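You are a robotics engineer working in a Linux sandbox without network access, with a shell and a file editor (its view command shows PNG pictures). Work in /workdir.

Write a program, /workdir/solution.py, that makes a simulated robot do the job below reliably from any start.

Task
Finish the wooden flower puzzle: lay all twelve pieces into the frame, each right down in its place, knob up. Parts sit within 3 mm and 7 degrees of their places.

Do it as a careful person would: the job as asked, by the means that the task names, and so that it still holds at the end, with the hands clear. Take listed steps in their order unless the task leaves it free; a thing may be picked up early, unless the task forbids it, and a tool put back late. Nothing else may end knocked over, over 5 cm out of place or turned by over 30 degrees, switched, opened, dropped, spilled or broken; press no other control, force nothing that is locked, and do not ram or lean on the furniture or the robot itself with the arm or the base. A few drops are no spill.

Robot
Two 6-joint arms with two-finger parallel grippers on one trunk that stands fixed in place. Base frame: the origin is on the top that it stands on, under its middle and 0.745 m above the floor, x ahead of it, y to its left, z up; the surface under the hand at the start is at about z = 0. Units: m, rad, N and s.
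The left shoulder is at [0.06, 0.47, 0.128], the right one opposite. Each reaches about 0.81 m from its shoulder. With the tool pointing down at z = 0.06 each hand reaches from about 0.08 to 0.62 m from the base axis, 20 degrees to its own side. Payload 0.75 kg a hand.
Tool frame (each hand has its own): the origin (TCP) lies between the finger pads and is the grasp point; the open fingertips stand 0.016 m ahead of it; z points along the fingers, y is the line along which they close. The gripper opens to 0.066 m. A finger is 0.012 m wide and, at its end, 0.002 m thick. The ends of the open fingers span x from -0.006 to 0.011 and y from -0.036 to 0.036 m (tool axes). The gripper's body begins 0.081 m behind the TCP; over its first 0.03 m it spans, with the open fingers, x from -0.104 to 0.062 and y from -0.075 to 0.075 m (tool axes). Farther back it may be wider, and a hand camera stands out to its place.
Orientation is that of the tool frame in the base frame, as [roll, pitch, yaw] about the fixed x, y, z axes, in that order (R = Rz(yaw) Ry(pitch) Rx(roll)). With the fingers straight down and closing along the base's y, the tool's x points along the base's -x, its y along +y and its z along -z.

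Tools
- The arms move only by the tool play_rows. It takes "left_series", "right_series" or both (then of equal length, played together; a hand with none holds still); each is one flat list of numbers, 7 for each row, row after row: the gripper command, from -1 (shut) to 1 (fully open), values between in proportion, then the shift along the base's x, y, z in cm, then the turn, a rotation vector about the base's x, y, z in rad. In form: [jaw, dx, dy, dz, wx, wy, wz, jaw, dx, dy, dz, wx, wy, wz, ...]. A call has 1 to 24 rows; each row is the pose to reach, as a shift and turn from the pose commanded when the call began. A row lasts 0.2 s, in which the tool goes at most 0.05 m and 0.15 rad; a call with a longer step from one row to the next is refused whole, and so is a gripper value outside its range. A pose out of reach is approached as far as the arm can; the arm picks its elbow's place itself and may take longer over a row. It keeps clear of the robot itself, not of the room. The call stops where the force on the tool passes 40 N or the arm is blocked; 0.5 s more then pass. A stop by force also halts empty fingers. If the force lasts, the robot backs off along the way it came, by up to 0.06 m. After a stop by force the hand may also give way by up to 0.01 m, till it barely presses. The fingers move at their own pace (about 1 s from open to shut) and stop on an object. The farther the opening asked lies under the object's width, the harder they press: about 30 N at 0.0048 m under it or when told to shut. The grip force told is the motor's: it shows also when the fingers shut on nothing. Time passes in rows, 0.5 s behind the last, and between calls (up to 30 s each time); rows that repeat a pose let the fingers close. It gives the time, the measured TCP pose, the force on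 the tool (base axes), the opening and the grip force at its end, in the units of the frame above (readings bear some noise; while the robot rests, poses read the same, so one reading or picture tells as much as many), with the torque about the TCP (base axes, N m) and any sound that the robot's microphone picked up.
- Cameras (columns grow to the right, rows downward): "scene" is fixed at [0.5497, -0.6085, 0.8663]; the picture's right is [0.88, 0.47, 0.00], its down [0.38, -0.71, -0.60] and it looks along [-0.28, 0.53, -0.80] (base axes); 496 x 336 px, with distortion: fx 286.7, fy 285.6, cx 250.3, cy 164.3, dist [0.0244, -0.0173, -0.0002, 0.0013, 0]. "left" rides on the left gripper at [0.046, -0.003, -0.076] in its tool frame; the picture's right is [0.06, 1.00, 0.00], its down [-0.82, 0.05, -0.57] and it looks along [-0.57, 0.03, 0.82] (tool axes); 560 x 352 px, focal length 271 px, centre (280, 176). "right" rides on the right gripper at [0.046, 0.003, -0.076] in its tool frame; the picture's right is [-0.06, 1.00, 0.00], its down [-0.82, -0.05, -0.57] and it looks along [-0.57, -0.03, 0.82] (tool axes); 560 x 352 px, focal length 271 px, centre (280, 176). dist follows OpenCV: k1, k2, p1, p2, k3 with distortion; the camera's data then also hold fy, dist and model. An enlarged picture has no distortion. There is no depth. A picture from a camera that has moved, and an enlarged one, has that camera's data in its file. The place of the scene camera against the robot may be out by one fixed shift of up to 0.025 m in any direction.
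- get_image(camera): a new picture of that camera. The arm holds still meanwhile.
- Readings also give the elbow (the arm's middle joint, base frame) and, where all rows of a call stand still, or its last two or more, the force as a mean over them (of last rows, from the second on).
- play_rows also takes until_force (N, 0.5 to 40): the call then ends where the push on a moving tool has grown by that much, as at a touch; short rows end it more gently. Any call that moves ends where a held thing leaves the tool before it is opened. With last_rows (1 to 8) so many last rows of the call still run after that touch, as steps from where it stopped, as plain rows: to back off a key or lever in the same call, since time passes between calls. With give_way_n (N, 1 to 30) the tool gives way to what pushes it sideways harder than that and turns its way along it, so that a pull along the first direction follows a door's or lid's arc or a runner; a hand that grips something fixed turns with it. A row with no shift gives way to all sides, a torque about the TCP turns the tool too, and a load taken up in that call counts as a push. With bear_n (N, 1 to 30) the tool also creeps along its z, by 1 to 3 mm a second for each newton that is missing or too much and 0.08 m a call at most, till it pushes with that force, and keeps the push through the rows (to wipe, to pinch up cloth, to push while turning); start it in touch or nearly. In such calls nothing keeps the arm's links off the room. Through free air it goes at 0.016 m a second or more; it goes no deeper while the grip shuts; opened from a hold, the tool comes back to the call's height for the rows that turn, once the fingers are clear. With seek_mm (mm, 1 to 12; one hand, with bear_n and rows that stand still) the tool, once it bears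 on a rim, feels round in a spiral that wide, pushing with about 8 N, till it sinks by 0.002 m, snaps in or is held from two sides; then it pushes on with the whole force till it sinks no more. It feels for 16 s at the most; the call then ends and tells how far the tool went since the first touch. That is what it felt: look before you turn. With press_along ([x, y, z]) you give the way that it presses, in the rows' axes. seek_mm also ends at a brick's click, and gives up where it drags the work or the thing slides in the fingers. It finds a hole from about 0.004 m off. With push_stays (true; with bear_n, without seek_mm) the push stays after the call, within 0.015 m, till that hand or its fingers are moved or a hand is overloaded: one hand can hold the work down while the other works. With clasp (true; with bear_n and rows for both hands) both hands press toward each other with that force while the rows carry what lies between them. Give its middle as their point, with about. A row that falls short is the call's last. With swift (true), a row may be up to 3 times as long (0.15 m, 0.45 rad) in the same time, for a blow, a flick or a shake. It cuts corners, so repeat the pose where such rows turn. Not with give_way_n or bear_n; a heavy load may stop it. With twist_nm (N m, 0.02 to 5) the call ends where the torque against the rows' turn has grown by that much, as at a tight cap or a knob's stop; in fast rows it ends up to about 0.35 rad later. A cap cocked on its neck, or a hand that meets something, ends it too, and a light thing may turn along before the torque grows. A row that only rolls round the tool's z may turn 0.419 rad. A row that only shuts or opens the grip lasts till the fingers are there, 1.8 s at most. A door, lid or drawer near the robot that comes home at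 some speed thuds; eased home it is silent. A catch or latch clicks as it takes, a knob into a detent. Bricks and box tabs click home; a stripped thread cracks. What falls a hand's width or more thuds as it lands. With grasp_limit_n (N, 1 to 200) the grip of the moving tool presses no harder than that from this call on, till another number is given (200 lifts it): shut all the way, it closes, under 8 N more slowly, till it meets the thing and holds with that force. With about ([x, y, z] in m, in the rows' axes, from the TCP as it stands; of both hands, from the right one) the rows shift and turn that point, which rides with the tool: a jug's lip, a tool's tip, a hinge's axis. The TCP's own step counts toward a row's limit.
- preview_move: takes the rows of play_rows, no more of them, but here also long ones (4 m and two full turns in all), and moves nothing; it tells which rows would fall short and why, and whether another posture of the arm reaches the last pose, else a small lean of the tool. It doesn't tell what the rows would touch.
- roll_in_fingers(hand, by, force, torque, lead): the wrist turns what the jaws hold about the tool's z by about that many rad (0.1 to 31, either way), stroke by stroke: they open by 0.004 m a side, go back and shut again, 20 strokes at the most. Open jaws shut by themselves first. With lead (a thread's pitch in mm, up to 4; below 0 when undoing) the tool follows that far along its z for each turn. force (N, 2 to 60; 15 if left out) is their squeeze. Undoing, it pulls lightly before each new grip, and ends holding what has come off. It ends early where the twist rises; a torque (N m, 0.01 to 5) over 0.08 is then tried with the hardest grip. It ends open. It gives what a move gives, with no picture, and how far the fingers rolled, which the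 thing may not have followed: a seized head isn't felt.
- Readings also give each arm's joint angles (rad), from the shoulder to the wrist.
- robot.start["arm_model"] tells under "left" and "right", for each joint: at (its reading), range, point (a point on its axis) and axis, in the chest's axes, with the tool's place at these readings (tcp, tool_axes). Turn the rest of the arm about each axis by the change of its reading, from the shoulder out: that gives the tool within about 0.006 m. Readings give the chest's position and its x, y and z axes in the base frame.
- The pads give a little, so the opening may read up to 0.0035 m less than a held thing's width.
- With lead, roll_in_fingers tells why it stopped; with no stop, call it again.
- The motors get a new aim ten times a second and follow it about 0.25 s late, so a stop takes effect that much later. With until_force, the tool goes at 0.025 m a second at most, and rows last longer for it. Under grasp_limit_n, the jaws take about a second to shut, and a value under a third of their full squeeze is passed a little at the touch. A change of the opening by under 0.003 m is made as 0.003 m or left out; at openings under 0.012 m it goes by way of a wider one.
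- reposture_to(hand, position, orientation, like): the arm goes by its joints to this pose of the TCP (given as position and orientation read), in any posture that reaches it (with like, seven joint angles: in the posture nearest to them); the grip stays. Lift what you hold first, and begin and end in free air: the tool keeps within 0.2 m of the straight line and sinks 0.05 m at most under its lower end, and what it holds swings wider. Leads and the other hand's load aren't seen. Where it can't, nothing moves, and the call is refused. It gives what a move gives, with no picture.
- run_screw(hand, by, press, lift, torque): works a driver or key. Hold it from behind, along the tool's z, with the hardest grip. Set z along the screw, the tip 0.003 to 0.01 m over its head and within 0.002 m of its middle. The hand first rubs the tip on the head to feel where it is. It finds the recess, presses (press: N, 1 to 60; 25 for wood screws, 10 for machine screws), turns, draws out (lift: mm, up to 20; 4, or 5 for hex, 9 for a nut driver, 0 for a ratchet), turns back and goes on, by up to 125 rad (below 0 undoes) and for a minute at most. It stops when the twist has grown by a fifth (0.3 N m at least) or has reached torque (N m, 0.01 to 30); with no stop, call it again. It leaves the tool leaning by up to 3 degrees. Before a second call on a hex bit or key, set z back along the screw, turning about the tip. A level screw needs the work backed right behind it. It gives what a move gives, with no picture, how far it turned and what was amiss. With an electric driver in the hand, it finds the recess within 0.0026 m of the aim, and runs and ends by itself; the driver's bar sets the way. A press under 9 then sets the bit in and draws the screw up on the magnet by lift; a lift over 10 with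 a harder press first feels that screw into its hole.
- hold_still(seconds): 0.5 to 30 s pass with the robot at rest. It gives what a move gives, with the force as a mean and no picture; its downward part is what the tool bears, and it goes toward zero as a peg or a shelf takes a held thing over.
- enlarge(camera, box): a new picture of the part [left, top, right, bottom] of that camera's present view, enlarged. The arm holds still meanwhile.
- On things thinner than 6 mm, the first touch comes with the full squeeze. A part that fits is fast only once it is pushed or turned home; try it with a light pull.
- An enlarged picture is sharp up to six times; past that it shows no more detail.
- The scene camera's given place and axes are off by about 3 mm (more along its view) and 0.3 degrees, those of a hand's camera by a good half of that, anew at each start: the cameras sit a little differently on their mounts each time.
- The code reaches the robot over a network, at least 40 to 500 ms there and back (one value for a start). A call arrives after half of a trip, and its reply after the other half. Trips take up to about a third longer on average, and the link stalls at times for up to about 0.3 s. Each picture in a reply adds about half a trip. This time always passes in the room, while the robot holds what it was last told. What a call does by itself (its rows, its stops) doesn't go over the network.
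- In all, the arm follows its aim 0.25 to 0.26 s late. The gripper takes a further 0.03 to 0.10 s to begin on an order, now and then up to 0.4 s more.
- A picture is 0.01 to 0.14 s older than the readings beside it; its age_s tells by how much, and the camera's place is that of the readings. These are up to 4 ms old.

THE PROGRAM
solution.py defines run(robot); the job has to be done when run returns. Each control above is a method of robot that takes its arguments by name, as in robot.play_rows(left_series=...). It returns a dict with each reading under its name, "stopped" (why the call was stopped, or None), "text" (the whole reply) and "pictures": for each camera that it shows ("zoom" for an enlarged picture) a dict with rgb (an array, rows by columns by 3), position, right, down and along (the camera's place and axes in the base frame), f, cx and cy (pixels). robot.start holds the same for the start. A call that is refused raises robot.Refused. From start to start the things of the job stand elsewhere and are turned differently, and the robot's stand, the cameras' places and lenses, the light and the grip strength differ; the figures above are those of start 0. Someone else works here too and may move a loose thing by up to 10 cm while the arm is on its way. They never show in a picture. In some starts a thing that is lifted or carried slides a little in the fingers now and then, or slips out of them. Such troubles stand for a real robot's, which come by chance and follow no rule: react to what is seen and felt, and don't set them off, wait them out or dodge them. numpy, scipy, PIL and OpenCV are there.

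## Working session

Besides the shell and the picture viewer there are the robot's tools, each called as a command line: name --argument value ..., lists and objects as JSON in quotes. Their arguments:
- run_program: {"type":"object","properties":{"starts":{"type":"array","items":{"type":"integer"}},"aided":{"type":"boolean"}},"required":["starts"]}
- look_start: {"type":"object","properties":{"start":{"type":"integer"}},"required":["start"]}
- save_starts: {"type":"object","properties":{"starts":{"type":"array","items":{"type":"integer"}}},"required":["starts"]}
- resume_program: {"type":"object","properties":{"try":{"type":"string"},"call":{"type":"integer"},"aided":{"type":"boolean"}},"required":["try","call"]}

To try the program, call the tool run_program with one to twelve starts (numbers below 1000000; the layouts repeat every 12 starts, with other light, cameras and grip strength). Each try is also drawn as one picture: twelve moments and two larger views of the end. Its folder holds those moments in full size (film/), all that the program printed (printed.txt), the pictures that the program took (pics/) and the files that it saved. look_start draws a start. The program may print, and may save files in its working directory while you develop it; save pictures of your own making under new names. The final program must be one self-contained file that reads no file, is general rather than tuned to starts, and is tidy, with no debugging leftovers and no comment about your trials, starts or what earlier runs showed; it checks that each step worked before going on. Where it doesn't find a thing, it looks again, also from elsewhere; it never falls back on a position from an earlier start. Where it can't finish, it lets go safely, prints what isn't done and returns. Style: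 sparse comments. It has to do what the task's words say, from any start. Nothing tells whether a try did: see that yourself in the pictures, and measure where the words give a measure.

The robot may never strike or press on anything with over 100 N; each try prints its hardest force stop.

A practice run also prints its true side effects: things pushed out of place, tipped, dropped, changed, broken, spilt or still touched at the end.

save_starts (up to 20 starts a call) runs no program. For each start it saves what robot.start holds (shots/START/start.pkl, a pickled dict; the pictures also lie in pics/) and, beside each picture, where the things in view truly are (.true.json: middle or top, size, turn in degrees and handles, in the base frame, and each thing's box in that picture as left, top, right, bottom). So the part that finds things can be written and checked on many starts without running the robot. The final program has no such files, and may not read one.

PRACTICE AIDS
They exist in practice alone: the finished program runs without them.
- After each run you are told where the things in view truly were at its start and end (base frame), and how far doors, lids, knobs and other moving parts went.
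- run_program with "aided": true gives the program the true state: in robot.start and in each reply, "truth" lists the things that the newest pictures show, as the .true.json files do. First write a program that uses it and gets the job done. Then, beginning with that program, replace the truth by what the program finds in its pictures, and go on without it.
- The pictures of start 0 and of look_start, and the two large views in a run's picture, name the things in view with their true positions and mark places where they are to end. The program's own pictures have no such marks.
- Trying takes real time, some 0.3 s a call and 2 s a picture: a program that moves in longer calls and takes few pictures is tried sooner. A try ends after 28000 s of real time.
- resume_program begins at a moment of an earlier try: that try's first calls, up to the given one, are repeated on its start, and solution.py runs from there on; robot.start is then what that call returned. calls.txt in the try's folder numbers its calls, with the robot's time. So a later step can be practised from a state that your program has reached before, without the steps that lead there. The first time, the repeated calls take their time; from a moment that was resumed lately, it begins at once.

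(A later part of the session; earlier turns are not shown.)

run_program --starts '[228,229,230,231,232,233]' --aided true

```text
start 228: the program ran to its end; ended at 1822 s after 1178 calls; force stops 0; side effects: none; picture: runs/034_start228/film.png
truly, at the start (base frame, m): puzzle frame middle [0.308, -0.021, 0.009], turned 162.0 degrees; yellow petal piece middle [0.463, 0.173, 0.022], turned 125.0 degrees; yellow petal piece middle [0.344, 0.272, 0.022], turned 84.0 degrees; yellow petal piece middle [0.192, 0.367, 0.019], turned -60.0 degrees; yellow petal piece middle [0.465, -0.424, 0.022], turned 158.0 degrees; yellow petal piece middle [0.354, -0.411, 0.022], turned 24.0 degrees; yellow petal piece middle [0.232, -0.272, 0.022], turned 174.0 degrees; orange middle piece middle [0.353, -0.3, 0.022], turned -80.0 degrees; large leaf piece middle [0.327, 0.386, 0.022], turned 124.0 degrees; long leaf piece middle [0.458, -0.295, 0.022], turned 151.0 degrees; broad leaf piece middle [0.202, -0.416, 0.018], turned -175.0 degrees; small leaf piece middle [0.253, 0.257, 0.022], turned -54.0 degrees; brown stalk piece middle [0.415, 0.319, 0.022], turned -80.0 degrees; puzzle parts board middle [0.333, 0.275, 0.004], turned -85.0 degrees; puzzle pieces board middle [0.35, -0.333, 0.004], turned -92.0 degrees
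truly, at the end (base frame, m): puzzle frame middle [0.304, -0.021, 0.009], turned 161.0 degrees; yellow petal piece middle [0.242, 0.003, 0.027], turned 63.0 degrees; yellow petal piece middle [0.185, -0.035, 0.027], turned -177.0 degrees; yellow petal piece middle [0.207, -0.068, 0.027], turned -117.0 degrees; yellow petal piece middle [0.264, -0.03, 0.027], turned 3.0 degrees; yellow petal piece middle [0.246, -0.066, 0.027], turned -57.0 degrees; orange middle piece middle [0.353, -0.3, 0.022], turned -80.0 degrees; large leaf piece middle [0.348, 0.042, 0.027], turned 154.0 degrees; long leaf piece middle [0.399, -0.056, 0.027], turned -90.0 degrees; broad leaf piece middle [0.333, -0.064, 0.027], turned -119.0 degrees; small leaf piece middle [0.285, 0.029, 0.027], turned 142.0 degrees; brown stalk piece middle [0.373, -0.003, 0.027], turned -160.0 degrees; puzzle pieces board middle [0.35, -0.333, 0.004], turned -92.0 degrees; yellow t-shirt middle [0.305, -0.586, 0.028], its own corners (two of the hem, then the upper outer ends) [[0.242, -0.568, 0.002], [0.271, -0.655, 0.002], [0.301, -0.682, 0.001], [0.261, -0.504, 0.001]], the middle of its top edge [0.405, -0.607, 0.002], 20% lying open; puzzle parts board middle [0.333, 0.275, 0.004], turned -85.0 degrees
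Setback: the broad leaf slipped out
Setback: the small leaf slipped out
Setback: the petal slipped out
Setback: the petal is not where it was
Setback: the petal is not where it was
Setback: the petal slipped out
Setback: a move was cut short: out of reach
Setback: a move was cut short: out of reach
Setback: a move was cut short: out of reach
Setback: a move was cut short: out of reach
Setback: a move was cut short: out of reach
Setback: a move was cut short: out of reach
Setback: a move was cut short: out of reach
Setback: a move was cut short: out of reach
Setback: a move was cut short: out of reach
Setback: a move was cut short: out of reach
Setback: a move was cut short: out of reach
Not done: petal, middle

start 229: the program ran to its end; ended at 1903 s after 1467 calls; force stops 0; side effects: none; picture: runs/034_start229/film.png
truly, at the start (base frame, m): puzzle frame middle [0.354, -0.009, 0.009], turned -90.0 degrees; yellow petal piece middle [0.46, 0.185, 0.022], turned -115.0 degrees; yellow petal piece middle [0.357, 0.24, 0.022], turned 1.0 degrees; yellow petal piece middle [0.112, 0.242, 0.014], turned 118.0 degrees; yellow petal piece middle [0.471, -0.391, 0.022], turned -8.0 degrees; yellow petal piece middle [0.34, -0.44, 0.022], turned 59.0 degrees; yellow petal piece middle [0.228, -0.279, 0.022], turned 52.0 degrees; orange middle piece middle [0.372, -0.33, 0.022], turned -144.0 degrees; large leaf piece middle [0.355, 0.352, 0.022], turned 130.0 degrees; long leaf piece middle [0.481, -0.271, 0.019], turned -120.0 degrees; broad leaf piece middle [0.249, -0.388, 0.022], turned -38.0 degrees; small leaf piece middle [0.281, 0.245, 0.022], turned 165.0 degrees; brown stalk piece middle [0.435, 0.312, 0.022], turned -85.0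 degrees; puzzle pieces board middle [0.347, -0.329, 0.004], turned -89.0 degrees; puzzle parts board middle [0.35, 0.275, 0.004], turned -90.0 degrees
truly, at the end (base frame, m): puzzle frame middle [0.292, -0.02, 0.009], turned -84.0 degrees; yellow petal piece middle [0.317, -0.053, 0.027], turned 119.0 degrees; yellow petal piece middle [0.355, -0.054, 0.027], turned 58.0 degrees; yellow petal piece middle [0.297, -0.086, 0.027], turned 178.0 degrees; yellow petal piece middle [0.314, -0.121, 0.027], turned -122.0 degrees; yellow petal piece middle [0.374, -0.089, 0.027], turned -2.0 degrees; yellow petal piece middle [0.353, -0.123, 0.027], turned -62.0 degrees; orange middle piece middle [0.335, -0.088, 0.027], turned -122.0 degrees; large leaf piece middle [0.216, -0.006, 0.027], turned -92.0 degrees; long leaf piece middle [0.284, 0.081, 0.027], turned 24.0 degrees; broad leaf piece middle [0.284, -0.255, 0.019], turned -58.0 degrees; small leaf piece middle [0.254, -0.058, 0.027], turned -104.0 degrees; brown stalk piece middle [0.247, 0.036, 0.027], turned -45.0 degrees; puzzle pieces board middle [0.347, -0.329, 0.004], turned -89.0 degrees; puzzle parts board middle [0.35, 0.275, 0.004], turned -90.0 degrees; yellow t-shirt middle [0.305, -0.586, 0.028], its own corners (two of the hem, then the upper outer ends) [[0.242, -0.568, 0.002], [0.271, -0.655, 0.002], [0.301, -0.682, 0.001], [0.261, -0.504, 0.001]], the middle of its top edge [0.405, -0.607, 0.002], 20% lying open
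Setback: the views of the frame do not agree
Setback: the broad leaf slipped out
Setback: the petal slipped out
Setback: the petal slipped out
Setback: the petal is not where it was
Setback: the petal slipped out
Setback: the broad leaf is not where it was
Setback: the broad leaf is not where it was
Setback: the broad leaf is not where it was
Setback: the broad leaf is not where it was
Setback: the broad leaf is not where it was
Setback: the broad leaf is not where it was
Not done: broad leaf

start 230: the program ran to its end; ended at 1838 s after 1463 calls; force stops 0; side effects: none; picture: runs/034_start230/film.png
truly, at the start (base frame, m): puzzle frame middle [0.334, -0.009, 0.009], turned -176.0 degrees; yellow petal piece middle [0.439, 0.213, 0.022], turned 81.0 degrees; yellow petal piece middle [0.36, 0.159, 0.022], turned 40.0 degrees; yellow petal piece middle [0.257, 0.384, 0.022], turned -71.0 degrees; yellow petal piece middle [0.485, -0.421, 0.019], turned 96.0 degrees; yellow petal piece middle [0.368, -0.377, 0.022], turned 103.0 degrees; yellow petal piece middle [0.23, -0.274, 0.022], turned 65.0 degrees; orange middle piece middle [0.35, -0.245, 0.022], turned -80.0 degrees; large leaf piece middle [0.394, 0.276, 0.022], turned 7.0 degrees; long leaf piece middle [0.454, -0.297, 0.022], turned 116.0 degrees; broad leaf piece middle [0.211, -0.404, 0.018], turned 110.0 degrees; small leaf piece middle [0.254, 0.243, 0.022], turned 70.0 degrees; brown stalk piece middle [0.457, 0.38, 0.022], turned -38.0 degrees; puzzle parts board middle [0.332, 0.279, 0.004], turned -90.0 degrees; puzzle pieces board middle [0.35, -0.315, 0.004], turned -90.0 degrees
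truly, at the end (base frame, m): puzzle frame middle [0.329, -0.012, 0.009], turned -176.0 degrees; yellow petal piece middle [0.262, -0.013, 0.027], turned 86.0 degrees; yellow petal piece middle [0.227, -0.029, 0.027], turned 146.0 degrees; yellow petal piece middle [0.295, -0.035, 0.027], turned 26.0 degrees; yellow petal piece middle [0.292, -0.074, 0.027], turned -35.0 degrees; yellow petal piece middle [0.224, -0.069, 0.027], turned -154.0 degrees; yellow petal piece middle [0.256, -0.092, 0.027], turned -94.0 degrees; orange middle piece middle [0.259, -0.053, 0.027], turned 146.0 degrees; large leaf piece middle [0.346, 0.064, 0.027], turned 176.0 degrees; long leaf piece middle [0.43, -0.007, 0.027], turned -68.0 degrees; broad leaf piece middle [0.372, -0.04, 0.027], turned -96.0 degrees; small leaf piece middle [0.292, 0.028, 0.027], turned 164.0 degrees; brown stalk piece middle [0.533, 0.283, 0.006], turned -42.0 degrees; puzzle pieces board middle [0.35, -0.315, 0.004], turned -90.0 degrees; puzzle parts board middle [0.332, 0.279, 0.004], turned -90.0 degrees; yellow t-shirt middle [0.305, -0.586, 0.028], its own corners (two of the hem, then the upper outer ends) [[0.242, -0.568, 0.002], [0.271, -0.655, 0.002], [0.301, -0.682, 0.001], [0.261, -0.504, 0.001]], the middle of its top edge [0.405, -0.607, 0.002], 20% lying open
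Setback: the broad leaf slipped out
Setback: the small leaf slipped out
Setback: the stalk slipped out
Setback: the petal slipped out
Setback: the petal is not where it was
Setback: the petal is not where it was
Setback: the stalk is not where it was
Setback: the stalk is not where it was
Setback: the stalk is not where it was
Setback: the stalk is not where it was
Setback: the stalk is not where it was
Setback: the stalk is not where it was
Setback: the stalk is not where it was
Setback: the stalk is not where it was
Setback: the stalk is not where it was
Not done: stalk

start 231: the program ran to its end; ended at 1782 s after 1498 calls; force stops 0; side effects: none; picture: runs/034_start231/film.png
truly, at the start (base frame, m): puzzle frame middle [0.371, -0.035, 0.009], turned 3.0 degrees; yellow petal piece middle [0.452, 0.213, 0.022], turned -3.0 degrees; yellow petal piece middle [0.348, 0.29, 0.022], turned 151.0 degrees; yellow petal piece middle [0.26, 0.369, 0.022], turned 91.0 degrees; yellow petal piece middle [0.419, -0.411, 0.022], turned 96.0 degrees; yellow petal piece middle [0.352, -0.34, 0.022], turned -3.0 degrees; yellow petal piece middle [0.233, -0.268, 0.022], turned 97.0 degrees; orange middle piece middle [0.327, -0.213, 0.022], turned 139.0 degrees; large leaf piece middle [0.342, 0.411, 0.02], turned 129.0 degrees; long leaf piece middle [0.438, -0.287, 0.022], turned -37.0 degrees; broad leaf piece middle [0.206, -0.358, 0.018], turned 46.0 degrees; small leaf piece middle [0.243, 0.273, 0.022], turned -112.0 degrees; brown stalk piece middle [0.462, 0.348, 0.021], turned -126.0 degrees; puzzle parts board middle [0.335, 0.279, 0.004], turned -90.0 degrees; puzzle pieces board middle [0.346, -0.305, 0.004], turned -88.0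 degrees
truly, at the end (base frame, m): puzzle frame middle [0.367, -0.033, 0.009], turned 3.0 degrees; yellow petal piece middle [0.473, 0.022, 0.027], turned 24.0 degrees; yellow petal piece middle [0.441, 0.045, 0.027], turned 85.0 degrees; yellow petal piece middle [0.405, 0.029, 0.027], turned 145.0 degrees; yellow petal piece middle [0.47, -0.016, 0.027], turned -36.0 degrees; yellow petal piece middle [0.434, -0.034, 0.027], turned -95.0 degrees; yellow petal piece middle [0.402, -0.011, 0.027], turned -156.0 degrees; orange middle piece middle [0.438, 0.006, 0.027], turned 144.0 degrees; large leaf piece middle [0.349, -0.109, 0.027], turned -5.0 degrees; long leaf piece middle [0.267, -0.036, 0.027], turned 111.0 degrees; broad leaf piece middle [0.324, -0.004, 0.027], turned 82.0 degrees; small leaf piece middle [0.403, -0.073, 0.027], turned -18.0 degrees; brown stalk piece middle [0.31, -0.076, 0.027], turned 41.0 degrees; puzzle pieces board middle [0.346, -0.305, 0.004], turned -88.0 degrees; puzzle parts board middle [0.335, 0.279, 0.004], turned -90.0 degrees; yellow t-shirt middle [0.305, -0.586, 0.028], its own corners (two of the hem, then the upper outer ends) [[0.242, -0.568, 0.002], [0.271, -0.655, 0.002], [0.301, -0.682, 0.001], [0.261, -0.504, 0.001]], the middle of its top edge [0.405, -0.607, 0.002], 20% lying open
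Setback: the broad leaf slipped out
Setback: the stalk slipped out
Setback: the stalk is not where it was
Setback: the stalk is not where it was
Setback: the stalk slipped out
Setback: the stalk is not where it was
Setback: the petal slipped out
All twelve pieces lie in their places.

start 232: the program ran to its end; ended at 2162 s after 1734 calls; force stops 0; side effects: none; picture: runs/034_start232/film.png
truly, at the start (base frame, m): puzzle frame middle [0.33, 0.08, 0.009], turned -90.0 degrees; yellow petal piece middle [0.482, 0.283, 0.022], turned -166.0 degrees; yellow petal piece middle [0.356, 0.318, 0.022], turned -156.0 degrees; yellow petal piece middle [0.276, 0.514, 0.02], turned -17.0 degrees; yellow petal piece middle [0.429, -0.283, 0.022], turned 110.0 degrees; yellow petal piece middle [0.355, -0.305, 0.022], turned -78.0 degrees; yellow petal piece middle [0.083, -0.185, 0.014], turned 129.0 degrees; orange middle piece middle [0.35, -0.145, 0.022], turned -80.0 degrees; large leaf piece middle [0.357, 0.407, 0.022], turned -65.0 degrees; long leaf piece middle [0.406, -0.092, 0.022], turned -176.0 degrees; small leaf piece middle [0.275, 0.376, 0.022], turned 91.0 degrees; brown stalk piece middle [0.45, 0.5, 0.022], turned 101.0 degrees; yellow t-shirt middle [0.305, -0.486, 0.028], its own corners (two of the hem, then the upper outer ends) [[0.242, -0.468, 0.002], [0.271, -0.555, 0.002], [0.301, -0.582, 0.001], [0.261, -0.404, 0.001]], the middle of its top edge [0.405, -0.507, 0.002], 20% lying open; puzzle parts board middle [0.35, 0.388, 0.004], turned -86.0 degrees; puzzle pieces board middle [0.35, -0.215, 0.004], turned -90.0 degrees
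truly, at the end (base frame, m): puzzle frame middle [0.324, 0.086, 0.009], turned -90.0 degrees; yellow petal piece middle [0.345, 0.051, 0.027], turned 112.0 degrees; yellow petal piece middle [0.384, 0.045, 0.027], turned 52.0 degrees; yellow petal piece middle [0.336, -0.017, 0.027], turned -128.0 degrees; yellow petal piece middle [0.398, 0.008, 0.027], turned -8.0 degrees; yellow petal piece middle [0.321, 0.019, 0.027], turned 172.0 degrees; yellow petal piece middle [0.374, -0.023, 0.027], turned -68.0 degrees; orange middle piece middle [0.359, 0.013, 0.027], turned -8.0 degrees; large leaf piece middle [0.25, 0.108, 0.027], turned -98.0 degrees; long leaf piece middle [0.327, 0.187, 0.027], turned 18.0 degrees; broad leaf piece middle [0.142, 0.04, 0.01], turned 105.0 degrees; small leaf piece middle [0.283, 0.052, 0.027], turned -111.0 degrees; brown stalk piece middle [0.286, 0.146, 0.027], turned -51.0 degrees; yellow t-shirt middle [0.305, -0.486, 0.028], its own corners (two of the hem, then the upper outer ends) [[0.242, -0.468, 0.002], [0.271, -0.555, 0.002], [0.301, -0.582, 0.001], [0.261, -0.404, 0.001]], the middle of its top edge [0.405, -0.507, 0.002], 20% lying open; puzzle parts board middle [0.35, 0.388, 0.004], turned -86.0 degrees; puzzle pieces board middle [0.35, -0.215, 0.004], turned -90.0 degrees
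Setback: the large leaf slipped out
Setback: the broad leaf slipped out
Setback: the petal is not where it was
Setback: the petal slipped out
Setback: the petal slipped out
Setback: the broad leaf is not where it was
Setback: the broad leaf is not where it was
Setback: the broad leaf is not where it was
Setback: the broad leaf is not where it was
Setback: the broad leaf is not where it was
Setback: the broad leaf is not where it was
Not done: broad leaf

start 233: the program ran to its end; ended at 1267 s after 1113 calls; force stops 0; side effects: none; picture: runs/034_start233/film.png
truly, at the start (base frame, m): puzzle frame middle [0.331, -0.028, 0.009], turned -86.0 degrees; yellow petal piece middle [0.435, 0.226, 0.022], turned -102.0 degrees; yellow petal piece middle [0.342, 0.173, 0.022], turned -120.0 degrees; yellow petal piece middle [0.209, 0.35, 0.017], turned 129.0 degrees; yellow petal piece middle [0.433, -0.358, 0.022], turned -152.0 degrees; yellow petal piece middle [0.322, -0.431, 0.022], turned -84.0 degrees; yellow petal piece middle [0.252, -0.322, 0.022], turned 63.0 degrees; orange middle piece middle [0.35, -0.245, 0.022], turned -80.0 degrees; large leaf piece middle [0.316, 0.338, 0.022], turned 45.0 degrees; long leaf piece middle [0.469, -0.289, 0.022], turned -15.0 degrees; broad leaf piece middle [0.145, -0.327, 0.014], turned 52.0 degrees; small leaf piece middle [0.132, 0.246, 0.014], turned -3.0 degrees; brown stalk piece middle [0.484, 0.356, 0.021], turned 23.0 degrees; puzzle parts board middle [0.352, 0.282, 0.004], turned -89.0 degrees; puzzle pieces board middle [0.35, -0.315, 0.004], turned -90.0 degrees
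truly, at the end (base frame, m): puzzle frame middle [0.329, -0.025, 0.009], turned -87.0 degrees; yellow petal piece middle [0.392, -0.063, 0.027], turned 55.0 degrees; yellow petal piece middle [0.352, -0.059, 0.027], turned 115.0 degrees; yellow petal piece middle [0.33, -0.092, 0.027], turned 175.0 degrees; yellow petal piece middle [0.408, -0.098, 0.027], turned -5.0 degrees; yellow petal piece middle [0.386, -0.131, 0.027], turned -65.0 degrees; yellow petal piece middle [0.346, -0.128, 0.027], turned -125.0 degrees; orange middle piece middle [0.369, -0.096, 0.027], turned -65.0 degrees; large leaf piece middle [0.254, -0.008, 0.027], turned -95.0 degrees; long leaf piece middle [0.326, 0.076, 0.027], turned 21.0 degrees; broad leaf piece middle [0.358, 0.017, 0.027], turned -7.0 degrees; small leaf piece middle [0.29, -0.062, 0.027], turned -108.0 degrees; brown stalk piece middle [0.286, 0.032, 0.027], turned -47.0 degrees; puzzle pieces board middle [0.35, -0.315, 0.004], turned -90.0 degrees; puzzle parts board middle [0.352, 0.282, 0.004], turned -89.0 degrees; yellow t-shirt middle [0.305, -0.586, 0.028], its own corners (two of the hem, then the upper outer ends) [[0.242, -0.568, 0.002], [0.271, -0.655, 0.002], [0.301, -0.682, 0.001], [0.261, -0.504, 0.001]], the middle of its top edge [0.405, -0.607, 0.002], 20% lying open
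Setback: the petal slipped out
Setback: the petal is not where it was
Setback: the petal is not where it was
Setback: the middle slipped out
All twelve pieces lie in their places.
```

```bash
cd /workdir; for r in runs/034_*; do echo "## $r"; grep -h "DROP\|SOUND" $r/notes.txt | cut -c1-330; done; python dev/sm.py 034_start228 | tail -16 | cut -c1-300; grep -h STOP runs/034_start228/notes.txt | head -2 | cut -c1-700
```

```text
## runs/034_start228
[51 324s] DROP broad leaf 4 15 [ 248.9 -294.4  114.9]
[51 328s] DROPPED 0.0 [([0.248, -0.332, 0.022], 179.0, 0)]
[56 363s] DROP small leaf 6 25 [262.7 195.1 113. ]
[56 371s] DROPPED 0.0 [([0.259, 0.209, 0.022], -101.0, 0)]
[72 504s] DROP petal 7 25 [ 297.1 -290.2  115.3]
[72 512s] DROPPED 0.0 [([0.463, 0.173, 0.022], 125.0, 0), ([0.344, 0.272, 0.022], 84.0, 0), ([0.192, 0.367, 0.019], -60.0, 21), ([0.465, -0.424, 0.022], 158.0, 0), ([0.305, -0.323, 0.022], 62.0, 0), ([0.232, -0.272, 0.022], 174.0, 0)]
[155 1083s] DROP petal 3 28 [194.7 334.2 112.6]
[155 1091s] DROPPED 0.0 [([0.463, 0.173, 0.022], 125.0, 0), ([0.124, 0.36, 0.014], 75.0, 0), ([0.305, -0.323, 0.022], 62.0, 0), ([0.248, -0.066, 0.027], -56.0, 0)]
## runs/034_start229
[57 316s] DROP broad leaf 5 16 [ 274.  -220.7  117.1]
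[57 320s] DROPPED 0.0 [([0.284, -0.255, 0.019], -58.0, 121)]
[89 503s] DROP petal 3 20 [ 345.8 -382.1  116.9]
[89 508s] DROPPED 0.0 [([0.46, 0.185, 0.022], -115.0, 0), ([0.357, 0.24, 0.022], 1.0, 0), ([0.112, 0.242, 0.014], 118.0, 0), ([0.471, -0.391, 0.022], -8.0, 0), ([0.33, -0.417, 0.022], 39.0, 0), ([0.228, -0.279, 0.022], 52.0, 0)]
[94 543s] DROP petal 0 12 [ 469.1 -388.9  130. ]
[94 547s] DROPPED 0.0 [([0.46, 0.185, 0.022], -115.0, 0), ([0.357, 0.24, 0.022], 1.0, 0), ([0.112, 0.242, 0.014], 118.0, 0), ([0.484, -0.391, 0.019], -2.0, 17), ([0.33, -0.417, 0.022], 39.0, 0), ([0.228, -0.279, 0.022], 52.0, 0)]
[127 778s] DROP petal 4 6 [ 361.1 -117.3  107.9]
[127 781s] DROPPED 0.0 [([0.46, 0.185, 0.022], -115.0, 0), ([0.357, 0.24, 0.022], 1.0, 0), ([0.112, 0.242, 0.014], 118.0, 0), ([0.484, -0.391, 0.019], -2.0, 17), ([0.33, -0.417, 0.022], 39.0, 0), ([0.346, -0.111, 0.027], -62.0, 0)]
## runs/034_start230
[51 273s] DROP broad leaf 6 24 [ 265.5 -295.1  112.5]
[51 280s] DROPPED 0.0 [([0.293, -0.315, 0.022], -101.0, 0)]
[56 310s] DROP small leaf 6 39 [268.1 198.4 117.6]
[56 315s] SOUND heard: thud
[56 320s] DROPPED 0.0 [([0.258, 0.218, 0.022], 38.0, 0)]
[74 422s] DROP stalk 6 17 [440.7 224.1 118.7]
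[74 427s] DROPPED 0.0 [([0.533, 0.283, 0.006], -42.0, 117)]
[141 848s] DROP petal 2 16 [269.6 312.5 115.8]
[141 852s] DROPPED 0.0 [([0.263, -0.01, 0.027], 86.0, 0), ([0.227, -0.027, 0.027], 145.0, 0), ([0.26, 0.364, 0.022], -66.0, 0), ([0.292, -0.072, 0.027], -35.0, 0), ([0.225, -0.066, 0.027], -155.0, 0), ([0.257, -0.089, 0.027], -95.0, 0)]
## runs/034_start231
[64 368s] DROP broad leaf 1 6 [ 201.8 -352.8   55.8]
[64 371s] DROPPED 0.0 [([0.205, -0.36, 0.018], 46.0, 11)]
[80 483s] DROP stalk 3 29 [455.6 288.6 125.6]
[80 491s] DROPPED 0.0 [([0.423, 0.334, 0.022], -125.0, 0)]
[98 571s] DROP stalk 1 30 [429.6 306.2 123.1]
[98 580s] DROPPED 0.0 [([0.424, 0.334, 0.022], -119.0, 0)]
[121 716s] DROP petal 17 21 [469.4 -37.2 123.1]
[121 722s] DROPPED 0.0 [([0.477, 0.022, 0.027], 25.0, 0), ([0.348, 0.29, 0.022], 151.0, 0), ([0.26, 0.369, 0.022], 91.0, 0), ([0.47, -0.053, 0.032], -30.0, 0), ([0.352, -0.34, 0.022], -3.0, 0), ([0.233, -0.268, 0.022], 97.0, 0)]
## runs/034_start232
[29 151s] DROP large leaf 1 12 [346.2 380.2 116. ]
[29 155s] DROPPED 0.0 [([0.363, 0.403, 0.022], -62.0, 0)]
[58 408s] DROP broad leaf 9 22 [241.7  55.  124.8]
[58 415s] DROPPED 0.0 [([0.142, 0.04, 0.01], 105.0, 122)]
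[94 626s] DROP petal 12 27 [ 414.4 -151.9  119.6]
[94 634s] DROPPED 0.0 [([0.482, 0.283, 0.022], -166.0, 0), ([0.356, 0.318, 0.022], -156.0, 0), ([0.276, 0.514, 0.02], -17.0, 24), ([0.398, -0.164, 0.022], 14.0, 0), ([0.355, -0.305, 0.022], -78.0, 0), ([0.083, -0.185, 0.014], 129.0, 0)]
[123 830s] DROP petal 7 15 [419.7 141.1 120. ]
[123 835s] DROPPED 0.0 [([0.408, 0.163, 0.032], 166.0, 0), ([0.356, 0.318, 0.022], -156.0, 0), ([0.34, -0.023, 0.027], -128.0, 0), ([0.398, -0.164, 0.022], 14.0, 0), ([0.325, 0.013, 0.027], 172.0, 0)]
## runs/034_start233
[118 652s] DROP petal 15 23 [ 414.9 -158.2  118.8]
[118 658s] DROPPED 0.0 [([0.434, 0.226, 0.022], -102.0, 0), ([0.342, 0.173, 0.022], -120.0, 0), ([0.209, 0.35, 0.017], 129.0, 14), ([0.411, -0.183, 0.02], -75.0, 20), ([0.388, -0.135, 0.027], -65.0, 0), ([0.349, -0.131, 0.027], -125.0, 0)]
[219 1134s] DROP middle 17 26 [ 361.3 -130.8  118.2]
[219 1141s] DROPPED 0.0 [([0.355, -0.181, 0.019], -38.0, 20)]
 SURVEY SURVEY
27/143s large leaf 0 left 0.06 [315. 0.] room0.5 <way150 r0 z0.8> c0:0.5/0.49
38/230s long leaf 1 right 0.02 [135. 0.] room0.5 <way141 r0 z-0.3> c1:0.29/0.63
49/309s broad leaf 2 right 2.65 [195. -20.6] room0.5 SETBACK@51 the broad leaf slipped out
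54/344s small leaf 3 left 0.05 [165. 0.] room0.5 SETBACK@56 the small leaf slipped out
59/383s stalk 4 left 0.17 [270. -6.9] room0.5 <way-115 r0 z-0.2> c4:0.69/0.57
70/486s petal 5 right 0.09 [45. 0.] room1.1 SETBACK@72 the petal slipped out
75/532s small leaf 3 left 0.17 [315. 0.] room0.5 <way155 r0 z1.2> c3:1.19/0.42 c3:0.65/0.56
88/628s petal 5 left 0.2 [330. 0.] room1.1 <way101 r0 z-0.2> c5:0.89/0.64
99/724s petal 6 right 0.08 [345. 0.] room0.34 <way-174 r0 z-0.5> (c5:3.87/0.68) c6:0.17/0.71 c5:3.89/0.7 c5:3.89/0.42
115/818s petal 5 right 0.41 [240. -6.9] room0.55 <way-111 r0 z0.3> c5:0.24/0.72 c6:0.21/0.72
128/896s petal 7 right 0.09 [315. 0.] room0.4 <way121 r0 z0.1> c7:0.2/0.72 c6:0.17/0.71 SETBACK@145 the petal is not where it was SETBACK@151 the petal is not where it was
153/1061s petal 10 left 2.58 right [45. -20.6] room0.73 SETBACK@155 the petal slipped out
158/1111s broad leaf 2 right 0.15 [165. 0.] room0.5 <way174 r0 z-0.1> c2:0.28/0.6
169/1197s petal 8 right 0.05 [60. 0.] room0.71 <way62 r0 z0.4> c8:0.15/0.71 c7:0.21/0.7
182/1290s petal 9 left 0.05 [225. 0.] room0.59 <way-133 r0 z0.4> c9:0.23/0.53 c8:0.5/0.52 SURVEY SURVEY STOP@211 time: 1415.1 left_position: [0.1041, 0.3548, 0.107 SETBACK@211 a move was cut short: out of reach STOP@213 time: 1426.0 left_position: [0.1517, 0.3895, 0.101 SETBACK@213 a move was cut sh
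[211 1415s] STOP time: 1415.1 left_position: [0.1041, 0.3548, 0.1073] left_orientation: [3.119, -0.025, 1.41] left_wrist_force: [0.2, -0.5, 2.9] left_ft_torque: [0.04, 0.03, 0.11] left_gripper_width: 0.066 left_grasp_force: 0.1 left_joint angles: [1.255, -0.761, 0.0, 2.599, -0.033, 1.316, -0.468] left_elbow: [0.009, 0.626, 0.386] left hand out of reach, approached as far as the arm can: row 12 (row 12: the arm would meet the robot's body; short by 0.008 m and 0.0 rad) right_position: [0.2894, -0.4041, 0.2224] right_orientation: [-3.089, 0.052, -3.102] right_wrist_force: [-0.6, -0.8, -0.5] right_ft_torque: [0.04, -0.06, 0.0] right_gripper_width: 0.066 right_grasp_force: 0.0 right_joint angles
[213 1426s] STOP time: 1426.0 left_position: [0.1517, 0.3895, 0.1013] left_orientation: [3.114, -0.007, 2.801] left_wrist_force: [-0.5, 0.3, 2.8] left_ft_torque: [0.02, 0.03, -0.07] left_gripper_width: 0.066 left_grasp_force: 0.0 left_joint angles: [0.757, -0.754, 0.0, 2.618, -0.023, 1.295, 0.422] left_elbow: [-0.0579, 0.581, 0.388] left hand out of reach, approached as far as the arm can: row 8 (row 8: the arm would meet the robot's body; short by 0.004 m and 0.0 rad) right_position: [0.2894, -0.4041, 0.2224] right_orientation: [-3.087, 0.052, -3.101] right_wrist_force: [0.4, -0.5, 0.6] right_ft_torque: [0.06, -0.02, 0.07] right_gripper_width: 0.066 right_grasp_force: 0.2 right_joint angles
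```

```bash
cd /workdir && grep -l "slipped out" runs/0[0-3]*/printed.txt | grep -v 034_; ls -d runs/02[2-9]_* runs/030_* runs/033_* | wc -l; grep -il "left the tool\|leaves the tool\|thud" runs/*/notes.txt runs/*/printed.txt runs/*/calls.txt 2>/dev/null; head -5 runs/033_start217/calls.txt | cut -c1-200; du -sh runs; df -h . | tail -1
```

```text
62
runs/034_start230/notes.txt
1 2.4 s play_rows
2 4.6 s play_rows
3 8.0 s play_rows
4 8.1 s get_image
5 11.1 s play_rows
9.0G	runs
/dev/vda        252G   11G   71G  14% /
```

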